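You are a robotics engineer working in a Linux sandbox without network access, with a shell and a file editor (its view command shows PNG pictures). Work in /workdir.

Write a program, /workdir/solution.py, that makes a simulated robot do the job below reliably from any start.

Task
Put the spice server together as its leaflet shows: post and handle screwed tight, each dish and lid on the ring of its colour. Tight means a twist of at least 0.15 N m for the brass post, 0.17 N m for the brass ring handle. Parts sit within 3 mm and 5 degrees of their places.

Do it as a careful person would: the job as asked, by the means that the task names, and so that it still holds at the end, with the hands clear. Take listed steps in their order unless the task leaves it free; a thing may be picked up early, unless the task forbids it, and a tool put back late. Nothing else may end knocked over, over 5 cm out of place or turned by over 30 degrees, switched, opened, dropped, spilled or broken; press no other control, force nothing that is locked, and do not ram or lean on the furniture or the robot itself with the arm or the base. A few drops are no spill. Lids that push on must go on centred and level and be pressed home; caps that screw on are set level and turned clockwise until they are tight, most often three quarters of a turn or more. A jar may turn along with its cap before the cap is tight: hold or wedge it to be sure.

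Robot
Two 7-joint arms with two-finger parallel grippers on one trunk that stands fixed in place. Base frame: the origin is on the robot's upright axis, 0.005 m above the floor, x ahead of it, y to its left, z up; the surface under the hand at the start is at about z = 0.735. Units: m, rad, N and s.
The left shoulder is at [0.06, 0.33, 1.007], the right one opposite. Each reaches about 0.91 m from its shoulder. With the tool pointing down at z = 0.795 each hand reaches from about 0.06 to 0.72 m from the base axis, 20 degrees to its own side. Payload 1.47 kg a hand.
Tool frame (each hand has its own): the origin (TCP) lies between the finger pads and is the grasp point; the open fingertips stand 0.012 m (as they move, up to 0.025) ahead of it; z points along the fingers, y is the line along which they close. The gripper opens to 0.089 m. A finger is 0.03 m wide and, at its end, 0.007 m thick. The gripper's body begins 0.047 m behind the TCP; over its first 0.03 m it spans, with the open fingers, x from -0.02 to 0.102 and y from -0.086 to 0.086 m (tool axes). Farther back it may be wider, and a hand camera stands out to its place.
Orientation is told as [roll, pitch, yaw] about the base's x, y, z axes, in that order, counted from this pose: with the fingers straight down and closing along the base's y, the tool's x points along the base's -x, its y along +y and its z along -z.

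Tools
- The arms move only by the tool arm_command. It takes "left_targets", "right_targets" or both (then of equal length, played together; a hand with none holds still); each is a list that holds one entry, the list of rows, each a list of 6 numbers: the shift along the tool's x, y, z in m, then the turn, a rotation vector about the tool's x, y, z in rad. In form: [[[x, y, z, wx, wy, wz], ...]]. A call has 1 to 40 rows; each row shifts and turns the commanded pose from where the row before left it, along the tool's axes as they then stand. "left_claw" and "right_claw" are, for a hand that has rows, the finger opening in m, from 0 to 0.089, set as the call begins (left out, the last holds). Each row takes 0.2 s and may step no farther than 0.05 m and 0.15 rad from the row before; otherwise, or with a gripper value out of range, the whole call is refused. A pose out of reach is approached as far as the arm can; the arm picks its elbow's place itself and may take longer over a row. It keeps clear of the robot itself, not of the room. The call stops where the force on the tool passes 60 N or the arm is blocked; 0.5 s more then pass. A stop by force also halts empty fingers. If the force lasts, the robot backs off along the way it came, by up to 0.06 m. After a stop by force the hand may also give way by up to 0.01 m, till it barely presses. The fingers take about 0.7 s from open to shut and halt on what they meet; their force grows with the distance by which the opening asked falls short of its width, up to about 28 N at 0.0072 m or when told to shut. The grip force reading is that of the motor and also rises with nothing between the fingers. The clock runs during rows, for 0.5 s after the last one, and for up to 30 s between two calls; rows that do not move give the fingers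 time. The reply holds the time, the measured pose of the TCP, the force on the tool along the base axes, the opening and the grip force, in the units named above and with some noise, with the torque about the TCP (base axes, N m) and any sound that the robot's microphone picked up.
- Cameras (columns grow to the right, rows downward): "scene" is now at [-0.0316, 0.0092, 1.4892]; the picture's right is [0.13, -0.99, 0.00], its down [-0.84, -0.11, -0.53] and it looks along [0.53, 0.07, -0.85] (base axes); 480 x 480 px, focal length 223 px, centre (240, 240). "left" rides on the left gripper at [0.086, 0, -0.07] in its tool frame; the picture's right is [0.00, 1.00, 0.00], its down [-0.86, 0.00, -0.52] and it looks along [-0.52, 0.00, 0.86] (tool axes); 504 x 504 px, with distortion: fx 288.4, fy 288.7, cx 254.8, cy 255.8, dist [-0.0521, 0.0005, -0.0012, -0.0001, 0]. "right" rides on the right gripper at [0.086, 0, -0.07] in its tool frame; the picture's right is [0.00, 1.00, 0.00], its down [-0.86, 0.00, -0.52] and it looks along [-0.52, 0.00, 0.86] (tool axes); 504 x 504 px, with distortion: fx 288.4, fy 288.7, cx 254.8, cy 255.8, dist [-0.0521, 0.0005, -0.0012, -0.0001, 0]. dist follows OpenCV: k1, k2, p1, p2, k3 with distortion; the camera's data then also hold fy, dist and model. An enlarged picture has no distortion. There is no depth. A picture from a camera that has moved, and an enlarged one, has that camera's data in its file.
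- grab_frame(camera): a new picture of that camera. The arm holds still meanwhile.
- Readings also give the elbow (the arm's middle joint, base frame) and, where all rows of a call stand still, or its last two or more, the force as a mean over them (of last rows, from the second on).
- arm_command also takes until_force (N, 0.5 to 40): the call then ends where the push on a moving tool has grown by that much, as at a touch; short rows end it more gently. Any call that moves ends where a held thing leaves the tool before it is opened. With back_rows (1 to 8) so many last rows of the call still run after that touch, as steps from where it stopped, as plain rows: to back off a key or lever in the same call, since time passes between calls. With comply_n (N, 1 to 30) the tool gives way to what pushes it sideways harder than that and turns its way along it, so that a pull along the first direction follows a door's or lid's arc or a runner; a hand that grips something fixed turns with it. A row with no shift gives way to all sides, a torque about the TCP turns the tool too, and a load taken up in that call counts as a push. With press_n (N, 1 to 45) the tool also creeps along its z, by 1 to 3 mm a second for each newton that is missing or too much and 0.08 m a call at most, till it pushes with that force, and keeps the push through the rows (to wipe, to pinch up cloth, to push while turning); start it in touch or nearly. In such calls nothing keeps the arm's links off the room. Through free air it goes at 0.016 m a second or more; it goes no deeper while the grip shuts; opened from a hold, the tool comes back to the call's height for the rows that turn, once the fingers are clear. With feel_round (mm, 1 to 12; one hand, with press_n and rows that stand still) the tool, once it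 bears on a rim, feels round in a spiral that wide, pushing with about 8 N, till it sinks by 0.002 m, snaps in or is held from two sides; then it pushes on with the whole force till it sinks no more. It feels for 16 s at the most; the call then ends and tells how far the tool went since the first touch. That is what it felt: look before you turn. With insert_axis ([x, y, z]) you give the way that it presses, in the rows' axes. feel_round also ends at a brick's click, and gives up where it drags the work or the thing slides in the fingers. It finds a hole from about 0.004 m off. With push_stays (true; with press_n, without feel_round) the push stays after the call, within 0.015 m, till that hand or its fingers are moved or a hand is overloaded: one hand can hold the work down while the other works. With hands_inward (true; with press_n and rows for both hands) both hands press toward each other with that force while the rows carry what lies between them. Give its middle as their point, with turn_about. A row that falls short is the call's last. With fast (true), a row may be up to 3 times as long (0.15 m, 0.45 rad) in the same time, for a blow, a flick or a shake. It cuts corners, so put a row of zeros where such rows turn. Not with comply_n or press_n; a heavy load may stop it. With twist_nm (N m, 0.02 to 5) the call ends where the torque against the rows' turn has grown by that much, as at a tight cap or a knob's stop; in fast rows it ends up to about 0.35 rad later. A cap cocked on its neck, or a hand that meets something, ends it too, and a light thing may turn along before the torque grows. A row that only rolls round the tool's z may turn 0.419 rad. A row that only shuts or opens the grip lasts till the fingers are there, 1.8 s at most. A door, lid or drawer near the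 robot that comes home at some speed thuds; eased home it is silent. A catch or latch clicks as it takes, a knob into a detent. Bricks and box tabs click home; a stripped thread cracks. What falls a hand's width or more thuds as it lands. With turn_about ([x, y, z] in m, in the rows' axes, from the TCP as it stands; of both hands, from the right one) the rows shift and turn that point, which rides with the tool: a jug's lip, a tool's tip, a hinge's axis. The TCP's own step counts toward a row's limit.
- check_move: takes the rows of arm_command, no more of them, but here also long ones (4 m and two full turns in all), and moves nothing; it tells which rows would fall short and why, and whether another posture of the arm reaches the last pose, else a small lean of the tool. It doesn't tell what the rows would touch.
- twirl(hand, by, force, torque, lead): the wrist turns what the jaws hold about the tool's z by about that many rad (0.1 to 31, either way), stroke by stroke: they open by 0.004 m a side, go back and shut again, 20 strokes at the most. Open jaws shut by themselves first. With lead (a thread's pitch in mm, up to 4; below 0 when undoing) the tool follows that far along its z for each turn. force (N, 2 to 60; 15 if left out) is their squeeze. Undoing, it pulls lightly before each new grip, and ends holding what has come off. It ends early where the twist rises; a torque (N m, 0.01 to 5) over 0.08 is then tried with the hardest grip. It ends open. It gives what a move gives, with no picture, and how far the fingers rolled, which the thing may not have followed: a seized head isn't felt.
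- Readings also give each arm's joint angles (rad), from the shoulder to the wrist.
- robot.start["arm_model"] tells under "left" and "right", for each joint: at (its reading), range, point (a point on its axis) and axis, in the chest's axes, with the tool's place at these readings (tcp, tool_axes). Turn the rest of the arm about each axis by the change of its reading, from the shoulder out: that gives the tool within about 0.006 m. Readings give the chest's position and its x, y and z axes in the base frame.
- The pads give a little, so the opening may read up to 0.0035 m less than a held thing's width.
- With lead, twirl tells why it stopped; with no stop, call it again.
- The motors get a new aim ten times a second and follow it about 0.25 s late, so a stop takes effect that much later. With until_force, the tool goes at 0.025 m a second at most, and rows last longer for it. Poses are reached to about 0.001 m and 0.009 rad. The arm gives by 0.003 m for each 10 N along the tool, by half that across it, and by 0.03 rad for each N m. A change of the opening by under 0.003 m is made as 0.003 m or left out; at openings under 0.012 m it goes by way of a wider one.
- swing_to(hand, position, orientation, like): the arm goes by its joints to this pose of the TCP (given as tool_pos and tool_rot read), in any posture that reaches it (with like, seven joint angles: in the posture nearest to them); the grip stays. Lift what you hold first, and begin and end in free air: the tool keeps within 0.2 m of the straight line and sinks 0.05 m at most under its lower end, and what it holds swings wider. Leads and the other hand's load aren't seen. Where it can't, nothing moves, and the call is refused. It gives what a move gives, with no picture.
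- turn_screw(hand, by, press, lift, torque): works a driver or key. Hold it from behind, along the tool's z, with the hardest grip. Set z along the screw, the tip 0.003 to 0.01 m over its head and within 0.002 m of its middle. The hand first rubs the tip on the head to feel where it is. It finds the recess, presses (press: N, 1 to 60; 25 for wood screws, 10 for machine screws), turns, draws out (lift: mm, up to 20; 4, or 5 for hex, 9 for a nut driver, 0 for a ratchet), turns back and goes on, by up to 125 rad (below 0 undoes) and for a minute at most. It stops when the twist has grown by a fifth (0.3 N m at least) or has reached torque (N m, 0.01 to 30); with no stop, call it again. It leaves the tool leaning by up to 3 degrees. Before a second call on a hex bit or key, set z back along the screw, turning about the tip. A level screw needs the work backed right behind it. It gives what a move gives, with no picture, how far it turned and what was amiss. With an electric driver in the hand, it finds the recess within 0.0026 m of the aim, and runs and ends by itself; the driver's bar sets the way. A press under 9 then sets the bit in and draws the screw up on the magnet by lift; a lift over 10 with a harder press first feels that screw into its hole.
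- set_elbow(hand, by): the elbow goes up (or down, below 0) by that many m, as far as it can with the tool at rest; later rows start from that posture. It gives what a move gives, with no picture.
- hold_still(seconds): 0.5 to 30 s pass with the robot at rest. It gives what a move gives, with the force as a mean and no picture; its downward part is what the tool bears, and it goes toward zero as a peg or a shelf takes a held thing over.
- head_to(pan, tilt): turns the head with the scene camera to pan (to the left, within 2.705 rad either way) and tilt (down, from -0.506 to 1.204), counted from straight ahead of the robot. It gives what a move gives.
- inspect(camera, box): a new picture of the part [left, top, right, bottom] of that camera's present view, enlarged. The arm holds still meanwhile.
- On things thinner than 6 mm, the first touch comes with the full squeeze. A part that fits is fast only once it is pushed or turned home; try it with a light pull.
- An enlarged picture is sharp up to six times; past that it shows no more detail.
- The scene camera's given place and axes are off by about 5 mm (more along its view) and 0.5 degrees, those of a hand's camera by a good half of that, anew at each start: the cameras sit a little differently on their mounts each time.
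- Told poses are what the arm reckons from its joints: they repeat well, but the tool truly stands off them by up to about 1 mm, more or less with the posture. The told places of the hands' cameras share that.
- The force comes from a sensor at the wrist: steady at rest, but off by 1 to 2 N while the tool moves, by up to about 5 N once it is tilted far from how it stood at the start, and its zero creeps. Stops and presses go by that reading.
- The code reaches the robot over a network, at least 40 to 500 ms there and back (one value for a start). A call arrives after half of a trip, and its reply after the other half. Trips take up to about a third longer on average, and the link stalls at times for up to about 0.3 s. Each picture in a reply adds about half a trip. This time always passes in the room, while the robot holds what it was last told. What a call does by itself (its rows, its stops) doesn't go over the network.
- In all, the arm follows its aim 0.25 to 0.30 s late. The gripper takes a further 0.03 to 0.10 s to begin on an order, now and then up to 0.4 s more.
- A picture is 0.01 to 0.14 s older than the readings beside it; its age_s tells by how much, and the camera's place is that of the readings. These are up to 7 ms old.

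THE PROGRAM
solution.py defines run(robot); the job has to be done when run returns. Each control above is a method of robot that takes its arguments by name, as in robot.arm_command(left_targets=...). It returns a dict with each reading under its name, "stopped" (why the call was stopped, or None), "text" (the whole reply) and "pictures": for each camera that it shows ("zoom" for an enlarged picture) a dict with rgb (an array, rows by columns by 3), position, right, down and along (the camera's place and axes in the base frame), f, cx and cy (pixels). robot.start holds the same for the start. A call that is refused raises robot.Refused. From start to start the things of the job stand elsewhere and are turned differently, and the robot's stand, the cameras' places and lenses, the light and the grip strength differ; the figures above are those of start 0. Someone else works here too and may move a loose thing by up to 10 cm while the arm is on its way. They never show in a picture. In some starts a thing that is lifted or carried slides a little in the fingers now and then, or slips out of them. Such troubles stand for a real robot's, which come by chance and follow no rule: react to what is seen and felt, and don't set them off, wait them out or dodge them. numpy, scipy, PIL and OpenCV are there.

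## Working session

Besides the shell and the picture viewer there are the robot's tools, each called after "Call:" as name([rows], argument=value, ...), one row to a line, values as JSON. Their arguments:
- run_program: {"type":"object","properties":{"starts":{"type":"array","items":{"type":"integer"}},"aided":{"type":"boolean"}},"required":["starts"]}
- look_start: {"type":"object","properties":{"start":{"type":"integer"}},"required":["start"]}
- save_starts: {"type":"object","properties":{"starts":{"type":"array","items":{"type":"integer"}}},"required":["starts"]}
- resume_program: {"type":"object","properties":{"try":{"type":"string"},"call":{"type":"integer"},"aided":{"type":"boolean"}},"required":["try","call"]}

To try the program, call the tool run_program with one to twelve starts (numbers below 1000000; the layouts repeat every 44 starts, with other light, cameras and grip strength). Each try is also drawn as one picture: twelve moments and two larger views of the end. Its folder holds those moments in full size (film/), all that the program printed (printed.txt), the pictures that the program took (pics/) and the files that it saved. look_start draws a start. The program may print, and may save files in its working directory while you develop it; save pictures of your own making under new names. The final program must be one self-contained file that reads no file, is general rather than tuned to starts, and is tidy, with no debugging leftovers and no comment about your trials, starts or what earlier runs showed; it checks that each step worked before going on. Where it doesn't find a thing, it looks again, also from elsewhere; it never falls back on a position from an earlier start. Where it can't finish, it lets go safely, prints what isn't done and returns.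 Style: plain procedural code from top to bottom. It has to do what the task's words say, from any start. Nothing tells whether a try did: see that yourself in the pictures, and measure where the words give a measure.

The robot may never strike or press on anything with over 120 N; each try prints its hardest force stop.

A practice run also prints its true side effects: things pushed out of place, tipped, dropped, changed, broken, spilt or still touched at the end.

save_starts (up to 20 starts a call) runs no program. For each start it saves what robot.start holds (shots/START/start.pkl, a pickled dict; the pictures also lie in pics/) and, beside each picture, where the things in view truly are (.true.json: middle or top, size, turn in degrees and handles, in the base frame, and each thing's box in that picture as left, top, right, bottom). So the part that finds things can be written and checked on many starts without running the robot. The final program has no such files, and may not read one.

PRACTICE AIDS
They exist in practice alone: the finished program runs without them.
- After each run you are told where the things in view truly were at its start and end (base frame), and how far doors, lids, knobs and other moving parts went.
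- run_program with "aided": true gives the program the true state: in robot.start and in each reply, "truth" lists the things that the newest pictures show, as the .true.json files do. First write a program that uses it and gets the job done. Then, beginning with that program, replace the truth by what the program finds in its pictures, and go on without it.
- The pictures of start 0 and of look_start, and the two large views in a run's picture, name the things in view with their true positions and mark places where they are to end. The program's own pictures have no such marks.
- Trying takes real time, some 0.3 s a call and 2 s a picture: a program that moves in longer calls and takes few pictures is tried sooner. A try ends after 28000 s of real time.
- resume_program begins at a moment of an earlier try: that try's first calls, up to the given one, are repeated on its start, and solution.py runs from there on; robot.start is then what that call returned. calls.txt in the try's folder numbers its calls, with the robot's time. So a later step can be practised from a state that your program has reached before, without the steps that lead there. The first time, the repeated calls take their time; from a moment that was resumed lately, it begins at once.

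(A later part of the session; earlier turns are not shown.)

```bash
cd /workdir && cat src/e_arm.py src/f_move.py src/g_find.py
```

```text
# ---------------------------------------------------------------- the arms' model

arms = {}    # hand -> axes, points and ranges of its joints
JOINT_MARGIN = 0.22


def learn_arms(start):
    chest, axes = np.array(start['chest position']), np.array(start['chest axes'])
    for hand in HANDS:
        model = start['arm_model'][hand]
        low, high = np.array(model['range']).T
        arms[hand] = dict(at=np.array(model['at']), low=low + JOINT_MARGIN, high=high - JOINT_MARGIN,
                          point=chest + np.array(model['point']) @ axes, axis=unit(np.array(model['axis']) @ axes),
                          tcp=chest + np.array(model['tcp']) @ axes,
                          tool=turn_of(vector_of((np.array(model['tool_axes']) @ axes).T)))


def forward(hand, q):
    """Tool places and axes, and the joints' points and axes, for rows of joint angles."""
    arm = arms[hand]
    R, shift = np.tile(np.eye(3), (len(q), 1, 1)), np.zeros((len(q), 3))
    points, axes = [], []
    for j in range(7):
        points.append(R @ arm['point'][j] + shift)
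        axes.append(R @ arm['axis'][j])
        R = R @ spin(arm['axis'][j], q[:, j] - arm['at'][j])
        shift = points[-1] - R @ arm['point'][j]
    return R @ arm['tcp'] + shift, R @ arm['tool'], np.stack(points, 1), np.stack(axes, 1)


def inverse(hand, q, p, R, rounds=25, elbow=None, lever=0.3):
    """Joint angles near q for tool poses, and by how much they miss; a turn counts as on a lever.

    With a wish for the third joint, the last one may also go the other way round.
    """
    q = np.array(q, float).reshape(-1, 7)
    for k in range(rounds + 1):
        place, axes, points, hinges = forward(hand, q)
        miss = np.hstack([p - place, lever * vector_of(R @ np.swapaxes(axes, 1, 2))])
        if k == rounds:
            return q, length(miss)
        columns = np.concatenate([np.cross(hinges, place[:, None] - points), lever * hinges], 2)
        jacobian = np.swapaxes(columns, 1, 2)
        wish = np.zeros(q.shape + (1,))
        searching = elbow is not None and k < rounds - 8
        if searching:
            wish[:, 2, 0] = 0.7 * (elbow - q[:, 2])
        step = wish + columns @ np.linalg.solve(jacobian @ columns + 1e-4 * np.eye(6), miss[..., None] - jacobian @ wish)
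        q = q + step[..., 0] * np.minimum(1, 0.5 / (abs(step).max(1) + 1e-9))
        roll = (q[:, 6] + np.pi) % (2 * np.pi) - np.pi
        q = np.clip(q, arms[hand]['low'], arms[hand]['high'])
        if searching:
            q[:, 6] = roll


def postures(hand, p, R):
    """For each tool pose the easiest posture and its strain, which is infinite where there is none."""
    arm = arms[hand]
    best, least = np.zeros((len(p), 7)), np.full(len(p), np.inf)
    if not len(p):
        return best, least
    wrist = p - 0.25 * R[:, :, 2] - arm['point'][0]
    seed = np.tile([0, 0, 0, 2.0, 0, 1.1, 0], (len(p), 1))
    seed[:, 0] = bearing(wrist.T) * arm['axis'][0, 2]
    offset = np.swapaxes(forward(hand, seed)[1], 1, 2) @ R
    roll = np.arctan2(offset[:, 1, 0] - offset[:, 0, 1], offset[:, 0, 0] + offset[:, 1, 1])
    seed[:, 6] = roll * roll_sense(hand)
    for elbow in (0.0, -0.5, 0.5):
        q, miss = inverse(hand, seed, p, R, 26, elbow)
        room = np.minimum(q - arm['low'], arm['high'] - q).min(1)
        strain = (0.3 * abs(q[:, 2]) + 0.15 * q[:, 4] ** 2 + 4 * np.maximum(0, 0.25 - room)
                  + 3 * np.maximum(0, 1.1 - q[:, 3]) + 1.5 * np.maximum(0, 0.3 - q[:, 5]))
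        strain[(miss > 3e-4) | (q[:, 3] < 0.6) | (q[:, 5] < -0.6) | (abs(q[:, 2]) > 1.1)] = np.inf
        better = strain < least
        best[better], least[better] = q[better], strain[better]
    gap = clearance(hand, arm_balls(hand, best))
    return best, np.where(gap > 0.015, least + 10 * np.maximum(0, 0.07 - gap), np.inf)


def roll_sense(hand):
    """1 where the last joint counts along the tool's z, else -1."""
    return np.sign(arms[hand]['axis'][6] @ arms[hand]['tool'][:, 2])


def arm_balls(hand, q):
    """Balls along the forearm and wrist."""
    place, axes, points, _ = forward(hand, q)
    elbow, wrist = points[:, 3], points[:, 5]
    centres = [elbow + t * (wrist - elbow) for t in np.linspace(0, 1, 6)] + [place - 0.25 * axes[:, :, 2]]
    return np.concatenate([np.stack(centres, 1), np.full((len(q), 7, 1), 0.062)], 2)


def on_board(points):
    """How far points lie beyond the board's edges: behind, before, to the left and to the right."""
    board = world['board']
    local = (points - board['p']) @ board['R']
    x, y = local[..., 0], local[..., 1]
    return x - board['half'][0], -x - board['half'][0], y - board['half'][1], -y - board['half'][1]


def clearance(hand, balls, skip=(), floor=True):
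    """The least gap of each set of balls to the table, the parts, the surroundings and the other arm."""
    at, height = balls[..., :3], balls[..., 2] - world['level']
    gap = np.full(height.shape, 0.2)
    if 'board' in world:
        behind, before, left, right = on_board(at)
        outside = np.maximum(np.maximum(behind, before), np.maximum(left, right))
        if floor:
            gap = np.minimum(height + BOARD_THICKNESS, np.maximum(height, outside - 0.002))
        clutter = np.maximum(behind - 0.10, np.maximum(left, right) - 0.18)
        gap = np.minimum(gap, np.minimum(np.maximum(-clutter, height - 0.09), 0.32 - left))
    if not world['surveyed']:
        gap = np.minimum(gap, height - 0.07)
    if 'leaflet' in world:
        local = (at - world['leaflet']['p']) @ world['leaflet']['R']
        gap = np.minimum(gap, np.maximum(np.maximum(local[..., 2], abs(local[..., 0]) - 0.28), height - 0.27))
    for name, part in parts.items():
        if name not in skip:
            near = length(at - middle_of(part)) < balls[..., 3] + (0.14 if name == 'stand' else 0.09)
            gap[near] = np.minimum(gap[near], distance_to(part, at[near]))
    other = other_hand(hand)
    place, axes = pose_of(other)
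    for ball in [*arm_balls(other, joints_of(other)[None])[0, ::2], (*(place - 0.09 * axes[:, 2]), 0.12)]:
        gap = np.minimum(gap, length(at - ball[:3]) - ball[3] - 0.02)
    return (gap - balls[..., 3]).min(-1)


# ---------------------------------------------------------------- moving

held = {}    # hand -> name of the part in it, with that part's place and axes in the tool frame


def other_hand(hand):
    return HANDS[1 - HANDS.index(hand)]


def pose_of(hand):
    return np.array(now[hand + '_tool_pos']), Rotation.from_euler('xyz', now[hand + '_tool_rot']).as_matrix() @ FINGERS_DOWN


def joints_of(hand):
    return np.array(now[hand + '_joint angles'])


def width_of(hand):
    return now[hand + '_width']


def command(robot, hand, rows, **options):
    """Plays rows with one hand; tells why they stopped early, if they did."""
    try:
        now.update(robot.arm_command(**{hand + '_targets': [np.asarray(rows, float).tolist()]}, **options))
    except robot.Refused as why:
        raise Trouble(f'a move was refused: {why}')
    return now['stopped']


def settle(robot):
    now.update(robot.hold_still(seconds=0.5))


def set_fingers(robot, hand, width):
    command(robot, hand, np.zeros((1, 6)), **{hand + '_claw': float(min(width, WIDEST))})


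def move(robot, hand, p, R=None, step=0.02, **options):
    """Takes the tool along a straight line; tells why it stopped early, if it did."""
    place, axes = pose_of(hand)
    turn = np.zeros(3) if R is None else vector_of(axes.T @ R)
    count = int(np.clip(np.ceil(max(length(p - place) / step, length(turn) / 0.1)), 1, 40))
    rows = [[*((p - place) / count @ axes @ turn_of(turn * k / count)), *turn / count] for k in range(count)]
    return command(robot, hand, rows, **options)


def move_freely(robot, hand, p, R=None, step=0.02):
    stop = move(robot, hand, p, R, step)
    if stop:
        raise Trouble(f'a move ended early: {stop}')


def load_balls(hand):
    """Balls in the tool frame for the hand and what it holds."""
    balls = hand_balls(width_of(hand))
    if hand in held:
        balls = np.vstack([balls, carried(part_balls(held[hand]['kind']), held[hand]['p'], held[hand]['R'])])
    return balls


def leg_clearance(hand, a, b):
    """The gaps along a swing from one posture to another."""
    q = np.linspace(a, b, int(np.clip(abs(b - a).max() / 0.03, 8, 60)))
    p, R, _, _ = forward(hand, q)
    gaps = np.minimum(clearance(hand, carried(load_balls(hand), p, R)), clearance(hand, arm_balls(hand, q)))
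    sags = p[:, 2].min() < min(p[0, 2], p[-1, 2]) - 0.04
    strays = length(p - np.linspace(p[0], p[-1], len(p))).max() > 0.17
    return gaps - (sags or strays)


def holds_upright(hand):
    return hand in held and (pose_of(hand)[1] @ held[hand]['R'])[2, 2] > 0.99


def way_over(hand, start, goal, height, pieces):
    """Postures from start to goal that cross at a height; an upright part in the hand stays upright."""
    q = np.linspace(start, goal, pieces + 1)
    p, R, _, _ = forward(hand, q)
    lifted = np.linspace(p[0], p[-1], pieces + 1)
    lifted[:, :2] = p[:, :2]
    lifted[:, 2] = np.maximum(lifted[:, 2], height)
    if holds_upright(hand):
        R = np.array([shortest_turn(axis, UP) for axis in R @ held[hand]['R'][:, 2]]) @ R
    way = inverse(hand, q, lifted, R, 10, lever=0.3 if holds_upright(hand) else 0.03)[0]
    return [start] + [q for q in way if min(abs(q - start).max(), abs(q - goal).max()) > 0.02] + [goal]


def clear_ways(hand, goal):
    """Ways from the arm's posture to another that keep clear of everything, the lowest first, narrow ones last."""
    start = joints_of(hand)
    ends, axes = forward(hand, np.array([start, goal]))[:2]
    end_gaps = clearance(hand, carried(load_balls(hand), ends, axes))
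    fewest = 1 + int(abs(goal - start).max() / 1.6) * holds_upright(hand)
    narrow = []
    for rise, more in product((0, 0.03, 0.06, 0.1, 0.14, 0.18, 0.23, 0.3), (0, 1, 3)):
        way = way_over(hand, start, goal, ends[:, 2].min() + rise, fewest + more)
        gaps = [leg_clearance(hand, a, b) for a, b in zip(way, way[1:])]
        places = np.vstack([forward(hand, np.linspace(a, b, len(g)))[0] for a, b, g in zip(way, way[1:], gaps)])
        wanted = np.minimum(0.022, (end_gaps - 0.004 + 0.04 * length(places[:, None] - ends)).min(1))
        spare = (np.concatenate(gaps) - wanted).min()
        if spare >= 0:
            yield way[1:]
        elif np.concatenate(gaps).min() > 0.004:
            narrow.append((spare, way[1:]))
    yield from (way for _, way in sorted(narrow, key=lambda pair: -pair[0]))


def swing(robot, hand, q):
    """Takes the arm to a posture by its joints; tells whether the robot accepted that."""
    p, R, _, _ = forward(hand, q[None])
    angles = Rotation.from_matrix(R[0] @ FINGERS_DOWN).as_euler('xyz')
    try:
        now.update(robot.swing_to(hand=hand, position=p[0].tolist(), orientation=angles.tolist(), like=q.tolist()))
    except robot.Refused as why:
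        print('REFUSED', hand, np.round(joints_of(hand), 2), np.round(q, 2), p, why)
        return False
    if now['stopped']:
        raise Trouble(f"a swing ended early: {now['stopped']}")
    if abs(joints_of(hand) - q).max() > 0.3: print('ELSEWHERE', hand, np.round(joints_of(hand), 2), np.round(q, 2))
    return True


def travel(robot, hand, goal):
    for attempt in range(4):
        way = next(islice(clear_ways(hand, goal), attempt, None), None)
        if way is None:
            break
        if all(swing(robot, hand, q) for q in way):
            return
    raise Trouble('there is no clear way for the arm')


def aimed(direction, roll):
    """Tool axes with z along a direction; at roll 0 the camera is uppermost."""
    return leaning(bearing(direction), np.arccos(unit(direction)[2])) @ spin(UP, roll + np.pi / 2)


def park(robot, hand):
    """Draws the arm back to its own side, from where its camera overlooks the table."""
    shoulder = arms[hand]['point'][0]
    p = shoulder + [0.2, 0.06 * np.sign(shoulder[1]), 0.08]
    sight = unit(TABLE_MIDDLE - p)
    R = np.array([aimed(sight, roll) @ CAMERA_AXES.T for roll in np.arange(24) * np.pi / 12])
    q, strain = postures(hand, p - R @ CAMERA_PLACE + [0, 0, 0.06], R)
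    goal = q[np.argmin(strain + 2 * R[:, 2, 2])]
    if abs(goal - joints_of(hand)).max() > 0.15:
        travel(robot, hand, goal)
        set_fingers(robot, hand, WIDEST)


def robot_solids():
    """The corners of convex pieces that cover both hands and forearms."""
    sphere = unit(lattice(*[(-1, 0, 1)] * 3, 0)[:, :3])
    solids = []
    for hand in HANDS:
        p, R = pose_of(hand)
        solids += [p + lattice(*zip(np.subtract(low, 0.002), np.add(high, 0.002)), 0)[:, :3] @ R.T
                   for low, high in finger_boxes(width_of(hand))]
        balls = np.vstack([carried(hand_balls(0), p, R), arm_balls(hand, joints_of(hand)[None])[0]])
        solids += [ball[:3] + 1.2 * ball[3] * sphere for ball in balls if ball[3] > 0.015]
    return solids


def picture(robot, camera, target, radius):
    """An enlarged picture that holds a ball round a target."""
    lens = robot.start['pictures'][camera]
    if camera in HANDS:
        p, R = pose_of(camera)
        local = ((target - p) @ R - CAMERA_PLACE) @ CAMERA_AXES
    else:
        local = np.array([lens['right'], lens['down'], lens['along']]) @ (target - lens['position'])
    size, depth = len(lens['rgb']), max(local[2], 0.02)
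    half = int(np.clip(lens['f'] * radius / depth, size / 11, size / 2))
    u, v = np.clip(local[:2] / depth * lens['f'] + [lens['cx'], lens['cy']], half, size - half).astype(int).tolist()
    reply = robot.inspect(camera=camera, box=[u - half, v - half, u + half, v + half])
    return make_view(reply['pictures']['zoom'], camera, robot_solids())


def viewpoints(hand, target, distance):
    """Clear postures with the fingers pointing at a target from a distance: postures, axes, costs."""
    R = np.array([aimed(np.sin(tilt) * heading(toward) - np.cos(tilt) * UP, roll)
                  for tilt in (0.15, 0.45, 0.75, 1.0) for toward in np.arange(12) * np.pi / 6
                  for roll in np.arange(4) * np.pi / 2])
    p = target - distance * R[:, :, 2]
    clear = clearance(hand, carried(load_balls(hand), p, R)) > 0.03
    q, strain = postures(hand, p[clear], R[clear])
    found = np.isfinite(strain)
    return q[found], R[clear][found], (strain + 0.1 * abs(q - joints_of(hand)).sum(1))[found]


# ---------------------------------------------------------------- finding the stand, the board and the leaflet

def table_grid(height, cell):
    """Points that cover the table at a height."""
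    return np.stack(np.meshgrid(np.arange(0.15, 0.95, cell), np.arange(-0.5, 0.65, cell), [height],
                                indexing='ij'), -1)[:, :, 0]


def seen_at(views, images, points):
    """The mean of what the views' images show at points in the room."""
    total, count = 0, 0
    for view, image in zip(views, images):
        pixels, depth = project(view, points)
        free = pixels_at(view['range'], pixels) > depth
        total, count = total + (pixels_at(image, pixels).T * free.T).T, count + free
    return (total.T / np.maximum(count, 1).T).T


def guess_stand(views):
    """Where a cedar disc with a ring of each colour shows best."""
    cell = 0.004
    grid = table_grid(world['level'] + 0.022, cell)
    shown = {paint: seen_at(views, [paint_match(view['hsv'], paint) for view in views], grid)
             for paint in COLOURS + ('cedar',)}
    wood = ndimage.gaussian_filter(shown['cedar'], 0.045 / cell)
    rings = {colour: ndimage.gaussian_filter(shown[colour], 0.012 / cell) for colour in COLOURS}
    yaws = np.arange(60) * np.pi / 30
    scores = np.array([(wood + 0.1) * np.prod([
        0.1 + ndimage.shift(rings[colour], -(spin(UP, yaw) @ place)[:2] * world['mm'] / cell, order=0)
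        for colour, place in RING_PLACES.items()], 0) for yaw in yaws])
    k, i, j = np.unravel_index(np.argmax(scores), scores.shape)
    return dict(kind='stand', p=grid[i, j] - 0.022 * UP, R=spin(UP, yaws[k]))


def best_span(places, votes, cell):
    """The stretch round zero that collects the most votes."""
    edges = np.arange(-0.5, 0.5, cell)
    total = np.cumsum(np.histogram(places, len(edges), (-0.5 - cell, 0.5 - cell), weights=votes)[0])
    return edges[np.argmin(np.where(edges < 0, total, np.inf))], edges[np.argmax(np.where(edges > 0, total, -np.inf))]


def measure_board(views):
    """The rectangle that has the colour of the surface round the stand."""
    cell, centre = 0.002, parts['stand']['p']
    samples = centre + 0.125 * np.array([heading(a) for a in np.linspace(1.6, 4.7, 60)])
    alike = []
    for view in views:
        lab = cv2.GaussianBlur(view['lab'], (0, 0), 1)
        grey = np.median(pixels_at(lab, project(view, samples)[0]), 0)
        alike.append(np.where(length((lab - grey) / [0.35 * grey[0], 7, 7]) < 1, 1.0, -1.0))
    grid = table_grid(world['level'], cell).reshape(-1, 3)
    grid = grid[(length(grid - centre) > 0.12) & (length(grid - centre) < 0.46)]
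    votes = seen_at(views, alike, grid)
    most = -np.inf
    for yaw in np.radians(np.arange(-25, 25, 0.5)):
        x, y, _ = ((grid - centre) @ spin(UP, yaw)).T
        near, far = best_span(x, votes * (abs(y) < 0.18), cell)
        right, left = best_span(y, votes * (x > near) * (x < far), cell)
        near, far = best_span(x, votes * (y > right) * (y < left), cell)
        total = votes[(x > near) & (x < far) & (y > right) & (y < left)].sum()
        if total > most:
            most, R = total, spin(UP, yaw)
            world['board'] = dict(p=centre + R @ [(near + far) / 2, (right + left) / 2, 0], R=R,
                                  half=np.array([far - near, left - right]) / 2 + 0.002)


def measure_leaflet(views):
    """The leaning plane behind the board on which the cameras agree about what they see."""
    board = world['board']
    patch = lattice(np.linspace(-0.14, 0.14, 57), np.linspace(0.01, 0.13, 25), [0], 0)[:, :3]
    lights = [cv2.GaussianBlur(view['lab'][..., 0], (0, 0), 1.2) for view in views]
    most = -np.inf
    for yaw in bearing(board['R'][:, 0]) + np.radians(np.arange(-14, 15, 1.5)):
        R = leaning(yaw + np.pi, np.radians(70))
        feet = board['p'] + np.outer(np.arange(0.16, 0.36, 0.002), board['R'][:, 0])
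        shown = np.array([seen_at([view], [light], feet[:, None] + patch @ R.T) for view, light in zip(views, lights)])
        agreement = length(unit(shown - shown.mean(-1, keepdims=True)).sum(0))
        if agreement.max() > most:
            most = agreement.max()
            world['leaflet'] = dict(p=feet[np.argmax(agreement)], R=R)
```

```bash
cd /workdir && cat src/h_search.py src/i_look.py src/j_plan.py
```

```text
# ---------------------------------------------------------------- finding the loose parts

# kind: height in mm of its thickest place, and the tilts in degrees at which it can come to rest
RESTS = {'post': (83, (90, 83, 97, 0)), 'handle': (12, (104, 88, 118, 0)),
         'dish': (22, (0, 25, 64, 95, 180)), 'lid': (18, (0, 20, 115))}
SURE = 0.48    # a part that looks this much like itself needs no further search


def new_part(name, p, R):
    colour, _, kind = name.rpartition(' ')
    return dict(kind=kind, colour=colour, p=p, R=R)


def others_of(name, part, within=0.12):
    """The known parts that are near enough to hide some of this one."""
    return [other for key, other in parts.items() if key != name and distance_to(other, middle_of(part)) < within]


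def by_eye(views):
    """The views, grouped by where they were taken from."""
    groups = {}
    for view in views:
        groups.setdefault(next((key for key in groups if length(view['told'] - key) < 0.01), tuple(view['told'])),
                          []).append(view)
    return list(groups.values())


def border(view, point):
    """How far a point lies inside a view, in m."""
    pixel, depth = project(view, point)
    return min(*pixel, *(view['range'].shape[::-1] - pixel)) * depth / view['f']


def best_views(views, point):
    """From each eye, the view that holds a point best."""
    best = [max(group, key=lambda view: border(view, point)) for group in by_eye(views)]
    return [view for view in best if border(view, point) > 0.01]


def unlike_table(view):
    """How much each pixel differs from the table top's colour, from 0 to 1."""
    board = world['board']
    beside = lattice(np.linspace(-1, 0.6, 20), [-1.5, -1.35, -1.2, 1.2, 1.35, 1.5], [0], 0)[:, :3]
    beside = board['p'] + beside * [*board['half'], 0] @ board['R'].T
    samples = pixels_at(view['hsv'], project(view, beside)[0])[in_sight(view, beside, ())]
    if len(samples) < 15:
        return 1.0
    hue, saturation, _ = np.median(samples, 0)
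    return np.clip(np.hypot((view['hsv'][..., 0] - hue) / 4, (view['hsv'][..., 1] - saturation) / 0.1) - 1, 0, 1)


def paint_spots(views, paint):
    """Places on the table where several views show a paint, the clearest first."""
    grid = np.stack([table_grid(world['level'] + rise, 0.004) for rise in np.arange(-0.004, 0.07, 0.008)], 2)
    shown = 0.3 + np.mean([seen_at(group, [paint_match(view['hsv'], paint) * unlike_table(view) - 0.3 for view in group],
                                   grid) for group in by_eye(views)], 0)
    shown = ndimage.gaussian_filter(shown ** 3, (2, 2, 0.7), mode='nearest')
    peaks = (shown == ndimage.maximum_filter(shown, (11, 11, 11))) & (shown > 0.05)
    spots = grid[peaks]
    outside = np.max(on_board(spots), 0)
    merit = (shown / (0.1 + ndimage.uniform_filter(shown, (30, 30, 1))))[peaks] / (1 + (np.maximum(outside, 0) / 0.1) ** 2)
    merit *= np.where(distance_to(parts['stand'], spots) < 0.008, 0.3, 1)
    local = (spots - world['leaflet']['p']) @ world['leaflet']['R']
    open_table = ((local[:, 2] > 0.012) | (abs(local[:, 0]) > 0.25)) & (outside < 0.2)
    return list(spots[open_table][np.argsort(-merit[open_table])])


def likeness(part, views, shifts):
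    """For each shift of a part, how well its outline divides its paint from other colours."""
    total = np.zeros(len(shifts))
    for view in views:
        edges, count = edges_in_view(part, view, 4.5)
        edges = {key: value[edges['outer']] for key, value in edges.items()}
        moved = project(view, middle_of(part) + shifts)[0] - project(view, middle_of(part))[0]
        step = 0.002 * edges['normal'] * edges['density'][:, None]
        inner, outer = ((edges['pixel'] + side * step)[:, None] + moved for side in (-1, 1))
        contrast = length(pixels_at(view['lab'], inner) - pixels_at(view['lab'], outer))
        inside, outside = (paints_match(view, part, pixels, edges['paint']) for pixels in (inner, outer))
        total += np.sum(np.minimum(contrast / 15, 1) * inside * (1 - 0.6 * outside), 0) / count
    return total / max(len(views), 1)


def guesses(name, views, spot, tilt):
    """The likeliest poses of a part that rests at a tilt with its thickest place near a spot."""
    on_stand = length((spot - parts['stand']['p'])[:2]) < 0.125
    rises = np.arange(0, 0.05, 0.005) if on_stand else np.linspace(-BOARD_THICKNESS, 0, 3)
    shifts = lattice(*[np.linspace(-0.021, 0.021, 15)] * 2, rises, 0)[:, :3]
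    found = []
    count = 1 if tilt in (0, 180) else {'post': 48, 'handle': 24}.get(name, 12)
    for toward in np.arange(count) * 2 * np.pi / count:
        part = new_part(name, np.zeros(3), leaning(toward, np.radians(tilt)))
        part['p'] = spot - to_world(part, RESTS[part['kind']][0] * UP)
        part['p'][2] += world['level'] - outside_of(part)[:, 2].min()
        scores = likeness(part, views, shifts)
        found.append(dict(part, p=part['p'] + shifts[np.argmax(scores)], score=scores.max()))
    return [part for part in sorted(found, key=lambda part: -part['score'])[:2] if part['score'] > 0.25]


def outside_of(part):
    return carried(part_balls(part['kind']), part['p'], part['R'])[:, :3]


def could_rest(part):
    """Whether a part lies on something, without being sunk into it."""
    points = outside_of(part)
    height = points[:, 2].min() - world['level']
    gap = min(distance_to(other, points).min() for other in parts.values())
    return height > -BOARD_THICKNESS - 0.006 and gap > -0.004 and (height < 0.006 or gap < 0.006)


def sureness(part, views):
    """How much a fitted part looks like itself, from 0 to 1."""
    return np.sqrt(part['score'] * likeness(part, views, np.zeros((1, 3)))[0]) * part['coat'] * min(1, part['seen'] / 1.5)


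def search(name, views, spots):
    """The best fit of a part at any of the spots that no other loose part takes up."""
    best = dict(sure=0.0)
    free = [spot for spot in spots if all(distance_to(parts[key], spot) > 0.01 for key in parts if key != 'stand')]
    for tilt in RESTS[name.split()[-1]][1]:
        for spot in free[:10]:
            near = best_views(views, spot)
            for guess in guesses(name, near, spot, tilt):
                found = fit(guess, near, 0.006, others_of(name, guess))
                found['sure'] = sureness(found, near) * could_rest(found)
                best = max(best, found, key=lambda part: part['sure'])
            if best['sure'] > SURE:
                return best
    return best


def find_parts(names, views):
    """Fits each of these parts where it was, and searches the table for those that are not there."""
    before = {name: parts.pop(name) for name in names if name in parts}
    for name, part in before.items():
        near = best_views(views, middle_of(part))
        found = fit(part, near, 0.005, [other for other in before.values() if other is not part] + others_of(name, part))
        found['sure'] = sureness(found, near)
        if found['sure'] > 0.8 * SURE and length(found['p'] - part['p']) < 0.004:
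            parts[name] = found
    spots = {}
    for name in sorted(set(names) - set(parts), key=lambda name: (' ' not in name, name)):
        paints = ['paprika', 'yellow'] if name == 'yellow dish' else name.split()[:-1] or ['brass']
        spots.update({paint: paint_spots(views, paint) for paint in paints if paint not in spots})
        found = search(name, views, spots[paints[0]][:3 * len(paints) - 3] + spots[paints[-1]])
        if found['sure'] > 0.6 * SURE:
            parts[name] = found


# ---------------------------------------------------------------- looking

def locate_stand(views, reach, calibrate=False):
    """Fits the stand where it was, else where it shows best; what is built on it goes along."""
    riders = [parts[name] for name in mounted]
    found = dict(score=0.0)
    if 'stand' in parts:
        found = fit(parts['stand'], views, reach, riders, True, calibrate)
    if found['score'] < 0.5:
        move_stand(guess_stand(views))
        found = fit(parts['stand'], views, 0.015, [parts[name] for name in mounted], True, calibrate)
    if found['score'] < 0.35:
        raise Trouble('the stand is not to be seen')
    move_stand(found)
    if calibrate:
        world['level'] = found['p'][2]


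def move_stand(stand):
    for name in mounted:
        turn = stand['R'] @ parts['stand']['R'].T
        parts[name].update(p=stand['p'] + turn @ (parts[name]['p'] - parts['stand']['p']), R=turn @ parts[name]['R'])
    parts['stand'] = stand


def close_views(robot, hand):
    """Pictures of the stand from two directions, each also with the hand rolled half round."""
    views, before = [], np.zeros(3)
    target = middle_of(parts['stand'])
    for distance in (0.23, 0.13):
        q, R, cost = viewpoints(hand, target, distance)
        rolled = q.copy()
        rolled[:, 6] -= np.pi * np.sign(q[:, 6])
        order = np.argsort(cost + 3 * R[:, :, 2] @ before + 0.5 * abs(abs(q[:, 6]) - np.pi / 2))
        for k in order:
            if abs(rolled[k, 6]) < 2.7 and leg_clearance(hand, q[k], rolled[k]).min() > 0.025:
                for posture in sorted((q[k], rolled[k]), key=lambda posture: abs(posture - joints_of(hand))[6]):
                    travel(robot, hand, posture)
                    settle(robot)
                    views.append(picture(robot, hand, target, 0.135))
                before = R[k, :, 2]
                break
    return views


def get_bearings(robot):
    """Finds the stand, and measures on it the set's size and how the cameras sit on their mounts."""
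    for hand in HANDS:
        park(robot, hand)
    settle(robot)
    wide = [picture(robot, camera, TABLE_MIDDLE + [0.07, 0, 0], 0.4) for camera in CAMERAS]
    locate_stand(wide, 0.015, calibrate=True)
    measure_board(wide)
    measure_leaflet(wide)
    views = list(wide)
    for hand in HANDS:
        views += close_views(robot, hand)
        park(robot, hand)
    locate_stand(views, 0.012, calibrate=True)
    measure_board(wide)
    measure_leaflet(wide)


def survey(robot, closely=False):
    """Draws both arms back and finds every part anew; what is missing is looked for from nearer by."""
    for hand in HANDS:
        park(robot, hand)
    settle(robot)
    board = world['board']
    halves = [board['p'] + board['R'] @ [0.02, side * 0.17, 0] for side in (1, -1)]
    views = [picture(robot, camera, half, 0.28) for camera in CAMERAS for half in halves]
    locate_stand(views, 0.006)
    measure_board(views)
    names = [name for name in ORDER if name not in tight and name not in map(base_of, mounted)]
    find_parts(names, views)
    if closely or any(name not in parts or parts[name]['sure'] < 0.8 * SURE for name in names):
        world['surveyed'] = False
        for hand, half in zip(HANDS, halves):
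            for shift in (-0.1, 0.12):
                target = half + shift * board['R'][:, 0]
                q, _, cost = viewpoints(hand, target, 0.24)
                if len(q):
                    travel(robot, hand, q[np.argmin(cost + chance.random(len(q)))])
                    settle(robot)
                    views.append(picture(robot, hand, target, 0.3))
            park(robot, hand)
        find_parts(names, views)
    world['surveyed'] = True
    mounted[:] = [name for name in ORDER if name not in names or in_place(name, 0.0028)]


def seat_of(name):
    """Where a part's foot belongs, and how far above that it first meets its seat."""
    colour, _, kind = name.rpartition(' ')
    seat, entry = SEATS[kind]
    return to_world(parts['stand'], RING_PLACES.get(colour, 0) + seat * UP), (entry - seat) * world['mm']


def base_of(name):
    """The part that this one goes on."""
    return 'post' if name == 'handle' else name.replace('lid', 'dish') if 'lid' in name else 'stand'


def in_place(name, tolerance):
    if name not in parts:
        return False
    seat, entry = seat_of(name)
    off = parts[name]['p'] - seat
    highest = entry if name in THREADS else tolerance
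    return length(off[:2]) < tolerance and -0.004 < off[2] < highest and tilt_of(parts[name]) < np.radians(4.5)


def refit(name, part, views, reach, level=False, hiding=()):
    """Fits a part near where it is thought to be."""
    found = fit(part, views, reach, others_of(name, part) + list(hiding), level)
    print('    refit', name, round(found['score'], 2), round(found['coat'], 2), round(found['seen'], 2), np.round(1e3 * (found['p'] - part['p']), 1), round(np.degrees(length(vector_of(found['R'] @ part['R'].T))), 1), views[-1]['id'])
    if found['score'] < 0.35 or found['coat'] < 0.5:
        raise Trouble(f'the {name} is not where it was')
    return found


# ---------------------------------------------------------------- planning grips

# where a part can be gripped: height and width there in mm, and a cost
WAISTS = {'post': ((83, 25.6, 0), (49, 10.8, 0.3), (30, 10.8, 1)), 'handle': ((31.2, 38.2, 0), (5.5, 24, 0.3)),
          'dish': ((26.5, 58.2, 0),), 'lid': ((48.2, 17.6, 0),)}
# where it can touch the pads: mm from their middle line and from their tips
PAD_SPOTS = ((0, 12), (0, 8), (6, 8), (-6, 8), (0, 5.2), (9, 5.5), (-9, 5.5), (0, 4), (10.5, 4), (-10.5, 4))
HOVER = 0.06    # the hand comes straight down, and goes straight up, by this much


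def tool_for(grip, p, R):
    """The tool poses that put a gripped part at poses p, R."""
    axes = R @ np.swapaxes(grip['R'], -1, -2)
    return p - (axes @ grip['p'][..., None])[..., 0], axes


def part_in(hand):
    """The part in a hand, where it is now."""
    p, R = pose_of(hand)
    return new_part(held[hand]['name'], p + R @ held[hand]['p'], R @ held[hand]['R'])


def note_grip(hand, part):
    p, R = pose_of(hand)
    held[hand].update(p=(part['p'] - p) @ R, R=R.T @ part['R'])


def floor_gap(hand, grip, p, R):
    """The gap from the hand to the table and the surroundings, with the fingers open or shut."""
    balls = np.vstack([hand_balls(grip['open']), hand_balls(grip['shut'])])
    balls[:, 3] *= 1.15
    return clearance(hand, carried(balls, p, R), skip=list(parts))


def room_for(hand, grip, p, R):
    """The gap that the open hand keeps on its way down to tool poses; zero where it can't go."""
    gap = np.where(floor_gap(hand, grip, p, R) > 0.001, 0.1, 0)
    for width, rise in [(grip['shut'] + 0.003, 0)] + [(grip['open'], rise) for rise in np.linspace(0, HOVER, 5)]:
        k = np.flatnonzero(gap > 0.002)
        balls = carried(hand_balls(width), p[k] + rise * UP, R[k])
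        own = ((balls[..., :3] - p[k, None]) @ R[k] - grip['p'][k, None]) @ grip['R'][k] / world['mm']
        clear = (shape_distance(grip['kind'], own) * world['mm'] - balls[..., 3]).min(1) > 0.0008
        gap[k] = np.minimum(gap[k], clearance(hand, balls, skip=[grip['name']], floor=False)) * clear
    return gap * (gap > 0.002)


def rate(hand, grip, p, R):
    """For tool poses at a part: the postures that hover over them, and what each costs."""
    gap = room_for(hand, grip, p, R)
    k = np.flatnonzero(gap)
    q, cost = np.zeros((len(p), 7)), np.full(len(p), np.inf)
    if len(k):
        q[k], strain = postures(hand, p[k] + HOVER * UP, R[k])
        low, miss = inverse(hand, q[k], p[k], R[k], 8)
        fine = (miss < 3e-4) & (low[:, 3] > 0.6) & (clearance(hand, arm_balls(hand, low)) > 0.012)
        cost[k] = np.where(fine, strain + 2 * np.maximum(0, 1 - gap[k] / 0.016) ** 2, np.inf)
    return q, cost


def some_of(grip, k):
    return dict(grip, p=grip['p'][k], R=grip['R'][k])


def grips_on(hand, name, height, width, play):
    """For each slant of the hand to a part's axis, the best grip on the part as it lies: grips, postures, costs."""
    part = parts[name]
    kind = part['kind']
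    sides = np.radians([90, -90] if kind == 'handle' else np.arange(0, 360, 15))
    side, slant = (a.ravel() for a in np.meshgrid(sides, np.radians(np.arange(-104, 105, 13))))
    axes = np.swapaxes(spin(UP, side) @ spin([0, 1, 0], slant) @ FINGERS_DOWN, 1, 2)
    upward = axes @ part['R'][2]
    k = np.flatnonzero((upward[:, 2] < -0.55) & (abs(upward[:, 1]) < 0.36))
    spots = np.array([(x, 0, 1000 * fingertip(width * world['mm']) - depth) for x, depth in PAD_SPOTS]) / 1000
    bites = np.array([min(15 - abs(x), depth) for x, depth in PAD_SPOTS])
    feet = spots - height * world['mm'] * axes[k, None, :, 2]
    grips = dict(name=name, kind=kind, shut=width * world['mm'], open=width * world['mm'] + play,
                 p=feet.reshape(-1, 3), R=np.repeat(axes[k], len(spots), 0))
    room = room_for(hand, grips, *tool_for(grips, part['p'], part['R'])).reshape(len(k), len(spots))
    spot = np.argmax((room > 0) * (np.minimum(room, 0.008) * 500 + bites), 1)
    grips = some_of(grips, np.arange(len(k)) * len(spots) + spot)
    q, cost = rate(hand, grips, *tool_for(grips, part['p'], part['R']))
    end_on = abs(np.sum(unit(spots[spot] - CAMERA_PLACE) * grips['R'][:, :, 2], 1)) > 0.9
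    cost += (1.2 * (1 + upward[k, 2]) + 4 * upward[k, 1] ** 2 + 0.25 * slant[k] ** 2 + 1.5 * end_on
             + 3 * np.maximum(0, 1 - bites[spot] / 8) ** 2)
    best = [min(np.flatnonzero(slant[k] == a), key=lambda i: cost[i]) for a in np.unique(slant[k])]
    best = [i for i in best if np.isfinite(cost[i])]
    return some_of(grips, best), q[best], cost[best]


def plan_placing(hand, grip, R, goals):
    """The best way to set down a gripped part that now has axes R. A goal is a point, a tilt and a cost."""
    poses, closing = [], unit(R @ grip['R'][1] * [1, 1, 0])
    R = shortest_turn(R @ grip['R'][1], closing) @ R
    for point, tilt, price in goals:
        rested = min((spin(closing, side * tilt) @ shortest_turn(R[:, 2], UP) @ R for side in (1, -1)),
                     key=lambda axes: axes[2] @ grip['R'][2])
        for turn in spin(UP, np.arange(24) * np.pi / 12):
            part = new_part(grip['name'], np.zeros(3), turn @ rested)
            poses.append((point - [*middle_of(part)[:2], outside_of(part)[:, 2].min()], part['R'], price))
    places, axes, prices = map(np.array, zip(*poses))
    grips = dict(grip, p=np.tile(grip['p'], (len(poses), 1)), R=np.tile(grip['R'], (len(poses), 1, 1)))
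    q, cost = rate(hand, grips, *tool_for(grips, places, axes))
    return q, cost + prices, places, axes


def plan_transfer(name, goals, variety):
    """The hand, grip and hover posture that take a part to one of the goals most easily, if any does."""
    best, least = None, np.inf
    for play, (height, width, price), hand in product((0.014, 0.005), WAISTS[parts[name]['kind']], HANDS):
        price += 2 * (play < 0.01)
        if price >= least:
            continue
        grips, hovers, costs = grips_on(hand, name, height, width, play)
        costs = costs + price + variety * chance.random(len(costs))
        for k in np.argsort(costs):
            if costs[k] < least:
                q, cost, _, _ = plan_placing(hand, some_of(grips, k), parts[name]['R'], goals)
                total = costs[k] + (cost + 0.04 * abs(q - hovers[k]).sum(1)).min()
                if total < least:
                    best, least = (hand, some_of(grips, k), hovers[k]), total
    print('  plan', name, best and best[0], round(least, 2), best and np.round(np.degrees(np.arctan2(best[1]['R'][0, 2], -best[1]['R'][2, 2]))), best and (round(best[1]['shut'] * 1e3), round(best[1]['open'] * 1e3)))
    return best


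def board_goals(name):
    """Ways to lay a part down on the most open place of the board that both hands reach."""
    points = table_grid(world['level'], 0.01).reshape(-1, 3)
    room = np.min([distance_to(part, points + 0.01 * UP) for key, part in parts.items() if key != name], 0)
    room = np.minimum(room, -1.3 * np.max(on_board(points), 0))
    point = points[np.argmax(np.minimum(room, 0.085) - 0.1 * length(points[:, :2] - [0.42, 0.04]))]
    tilts = {'post': [91], 'handle': [104], 'dish': [0, 64], 'lid': [0, 115]}[name.split()[-1]]
    return [(point + 0.003 * UP, np.radians(tilt), 3 * k) for k, tilt in enumerate(tilts)]
```

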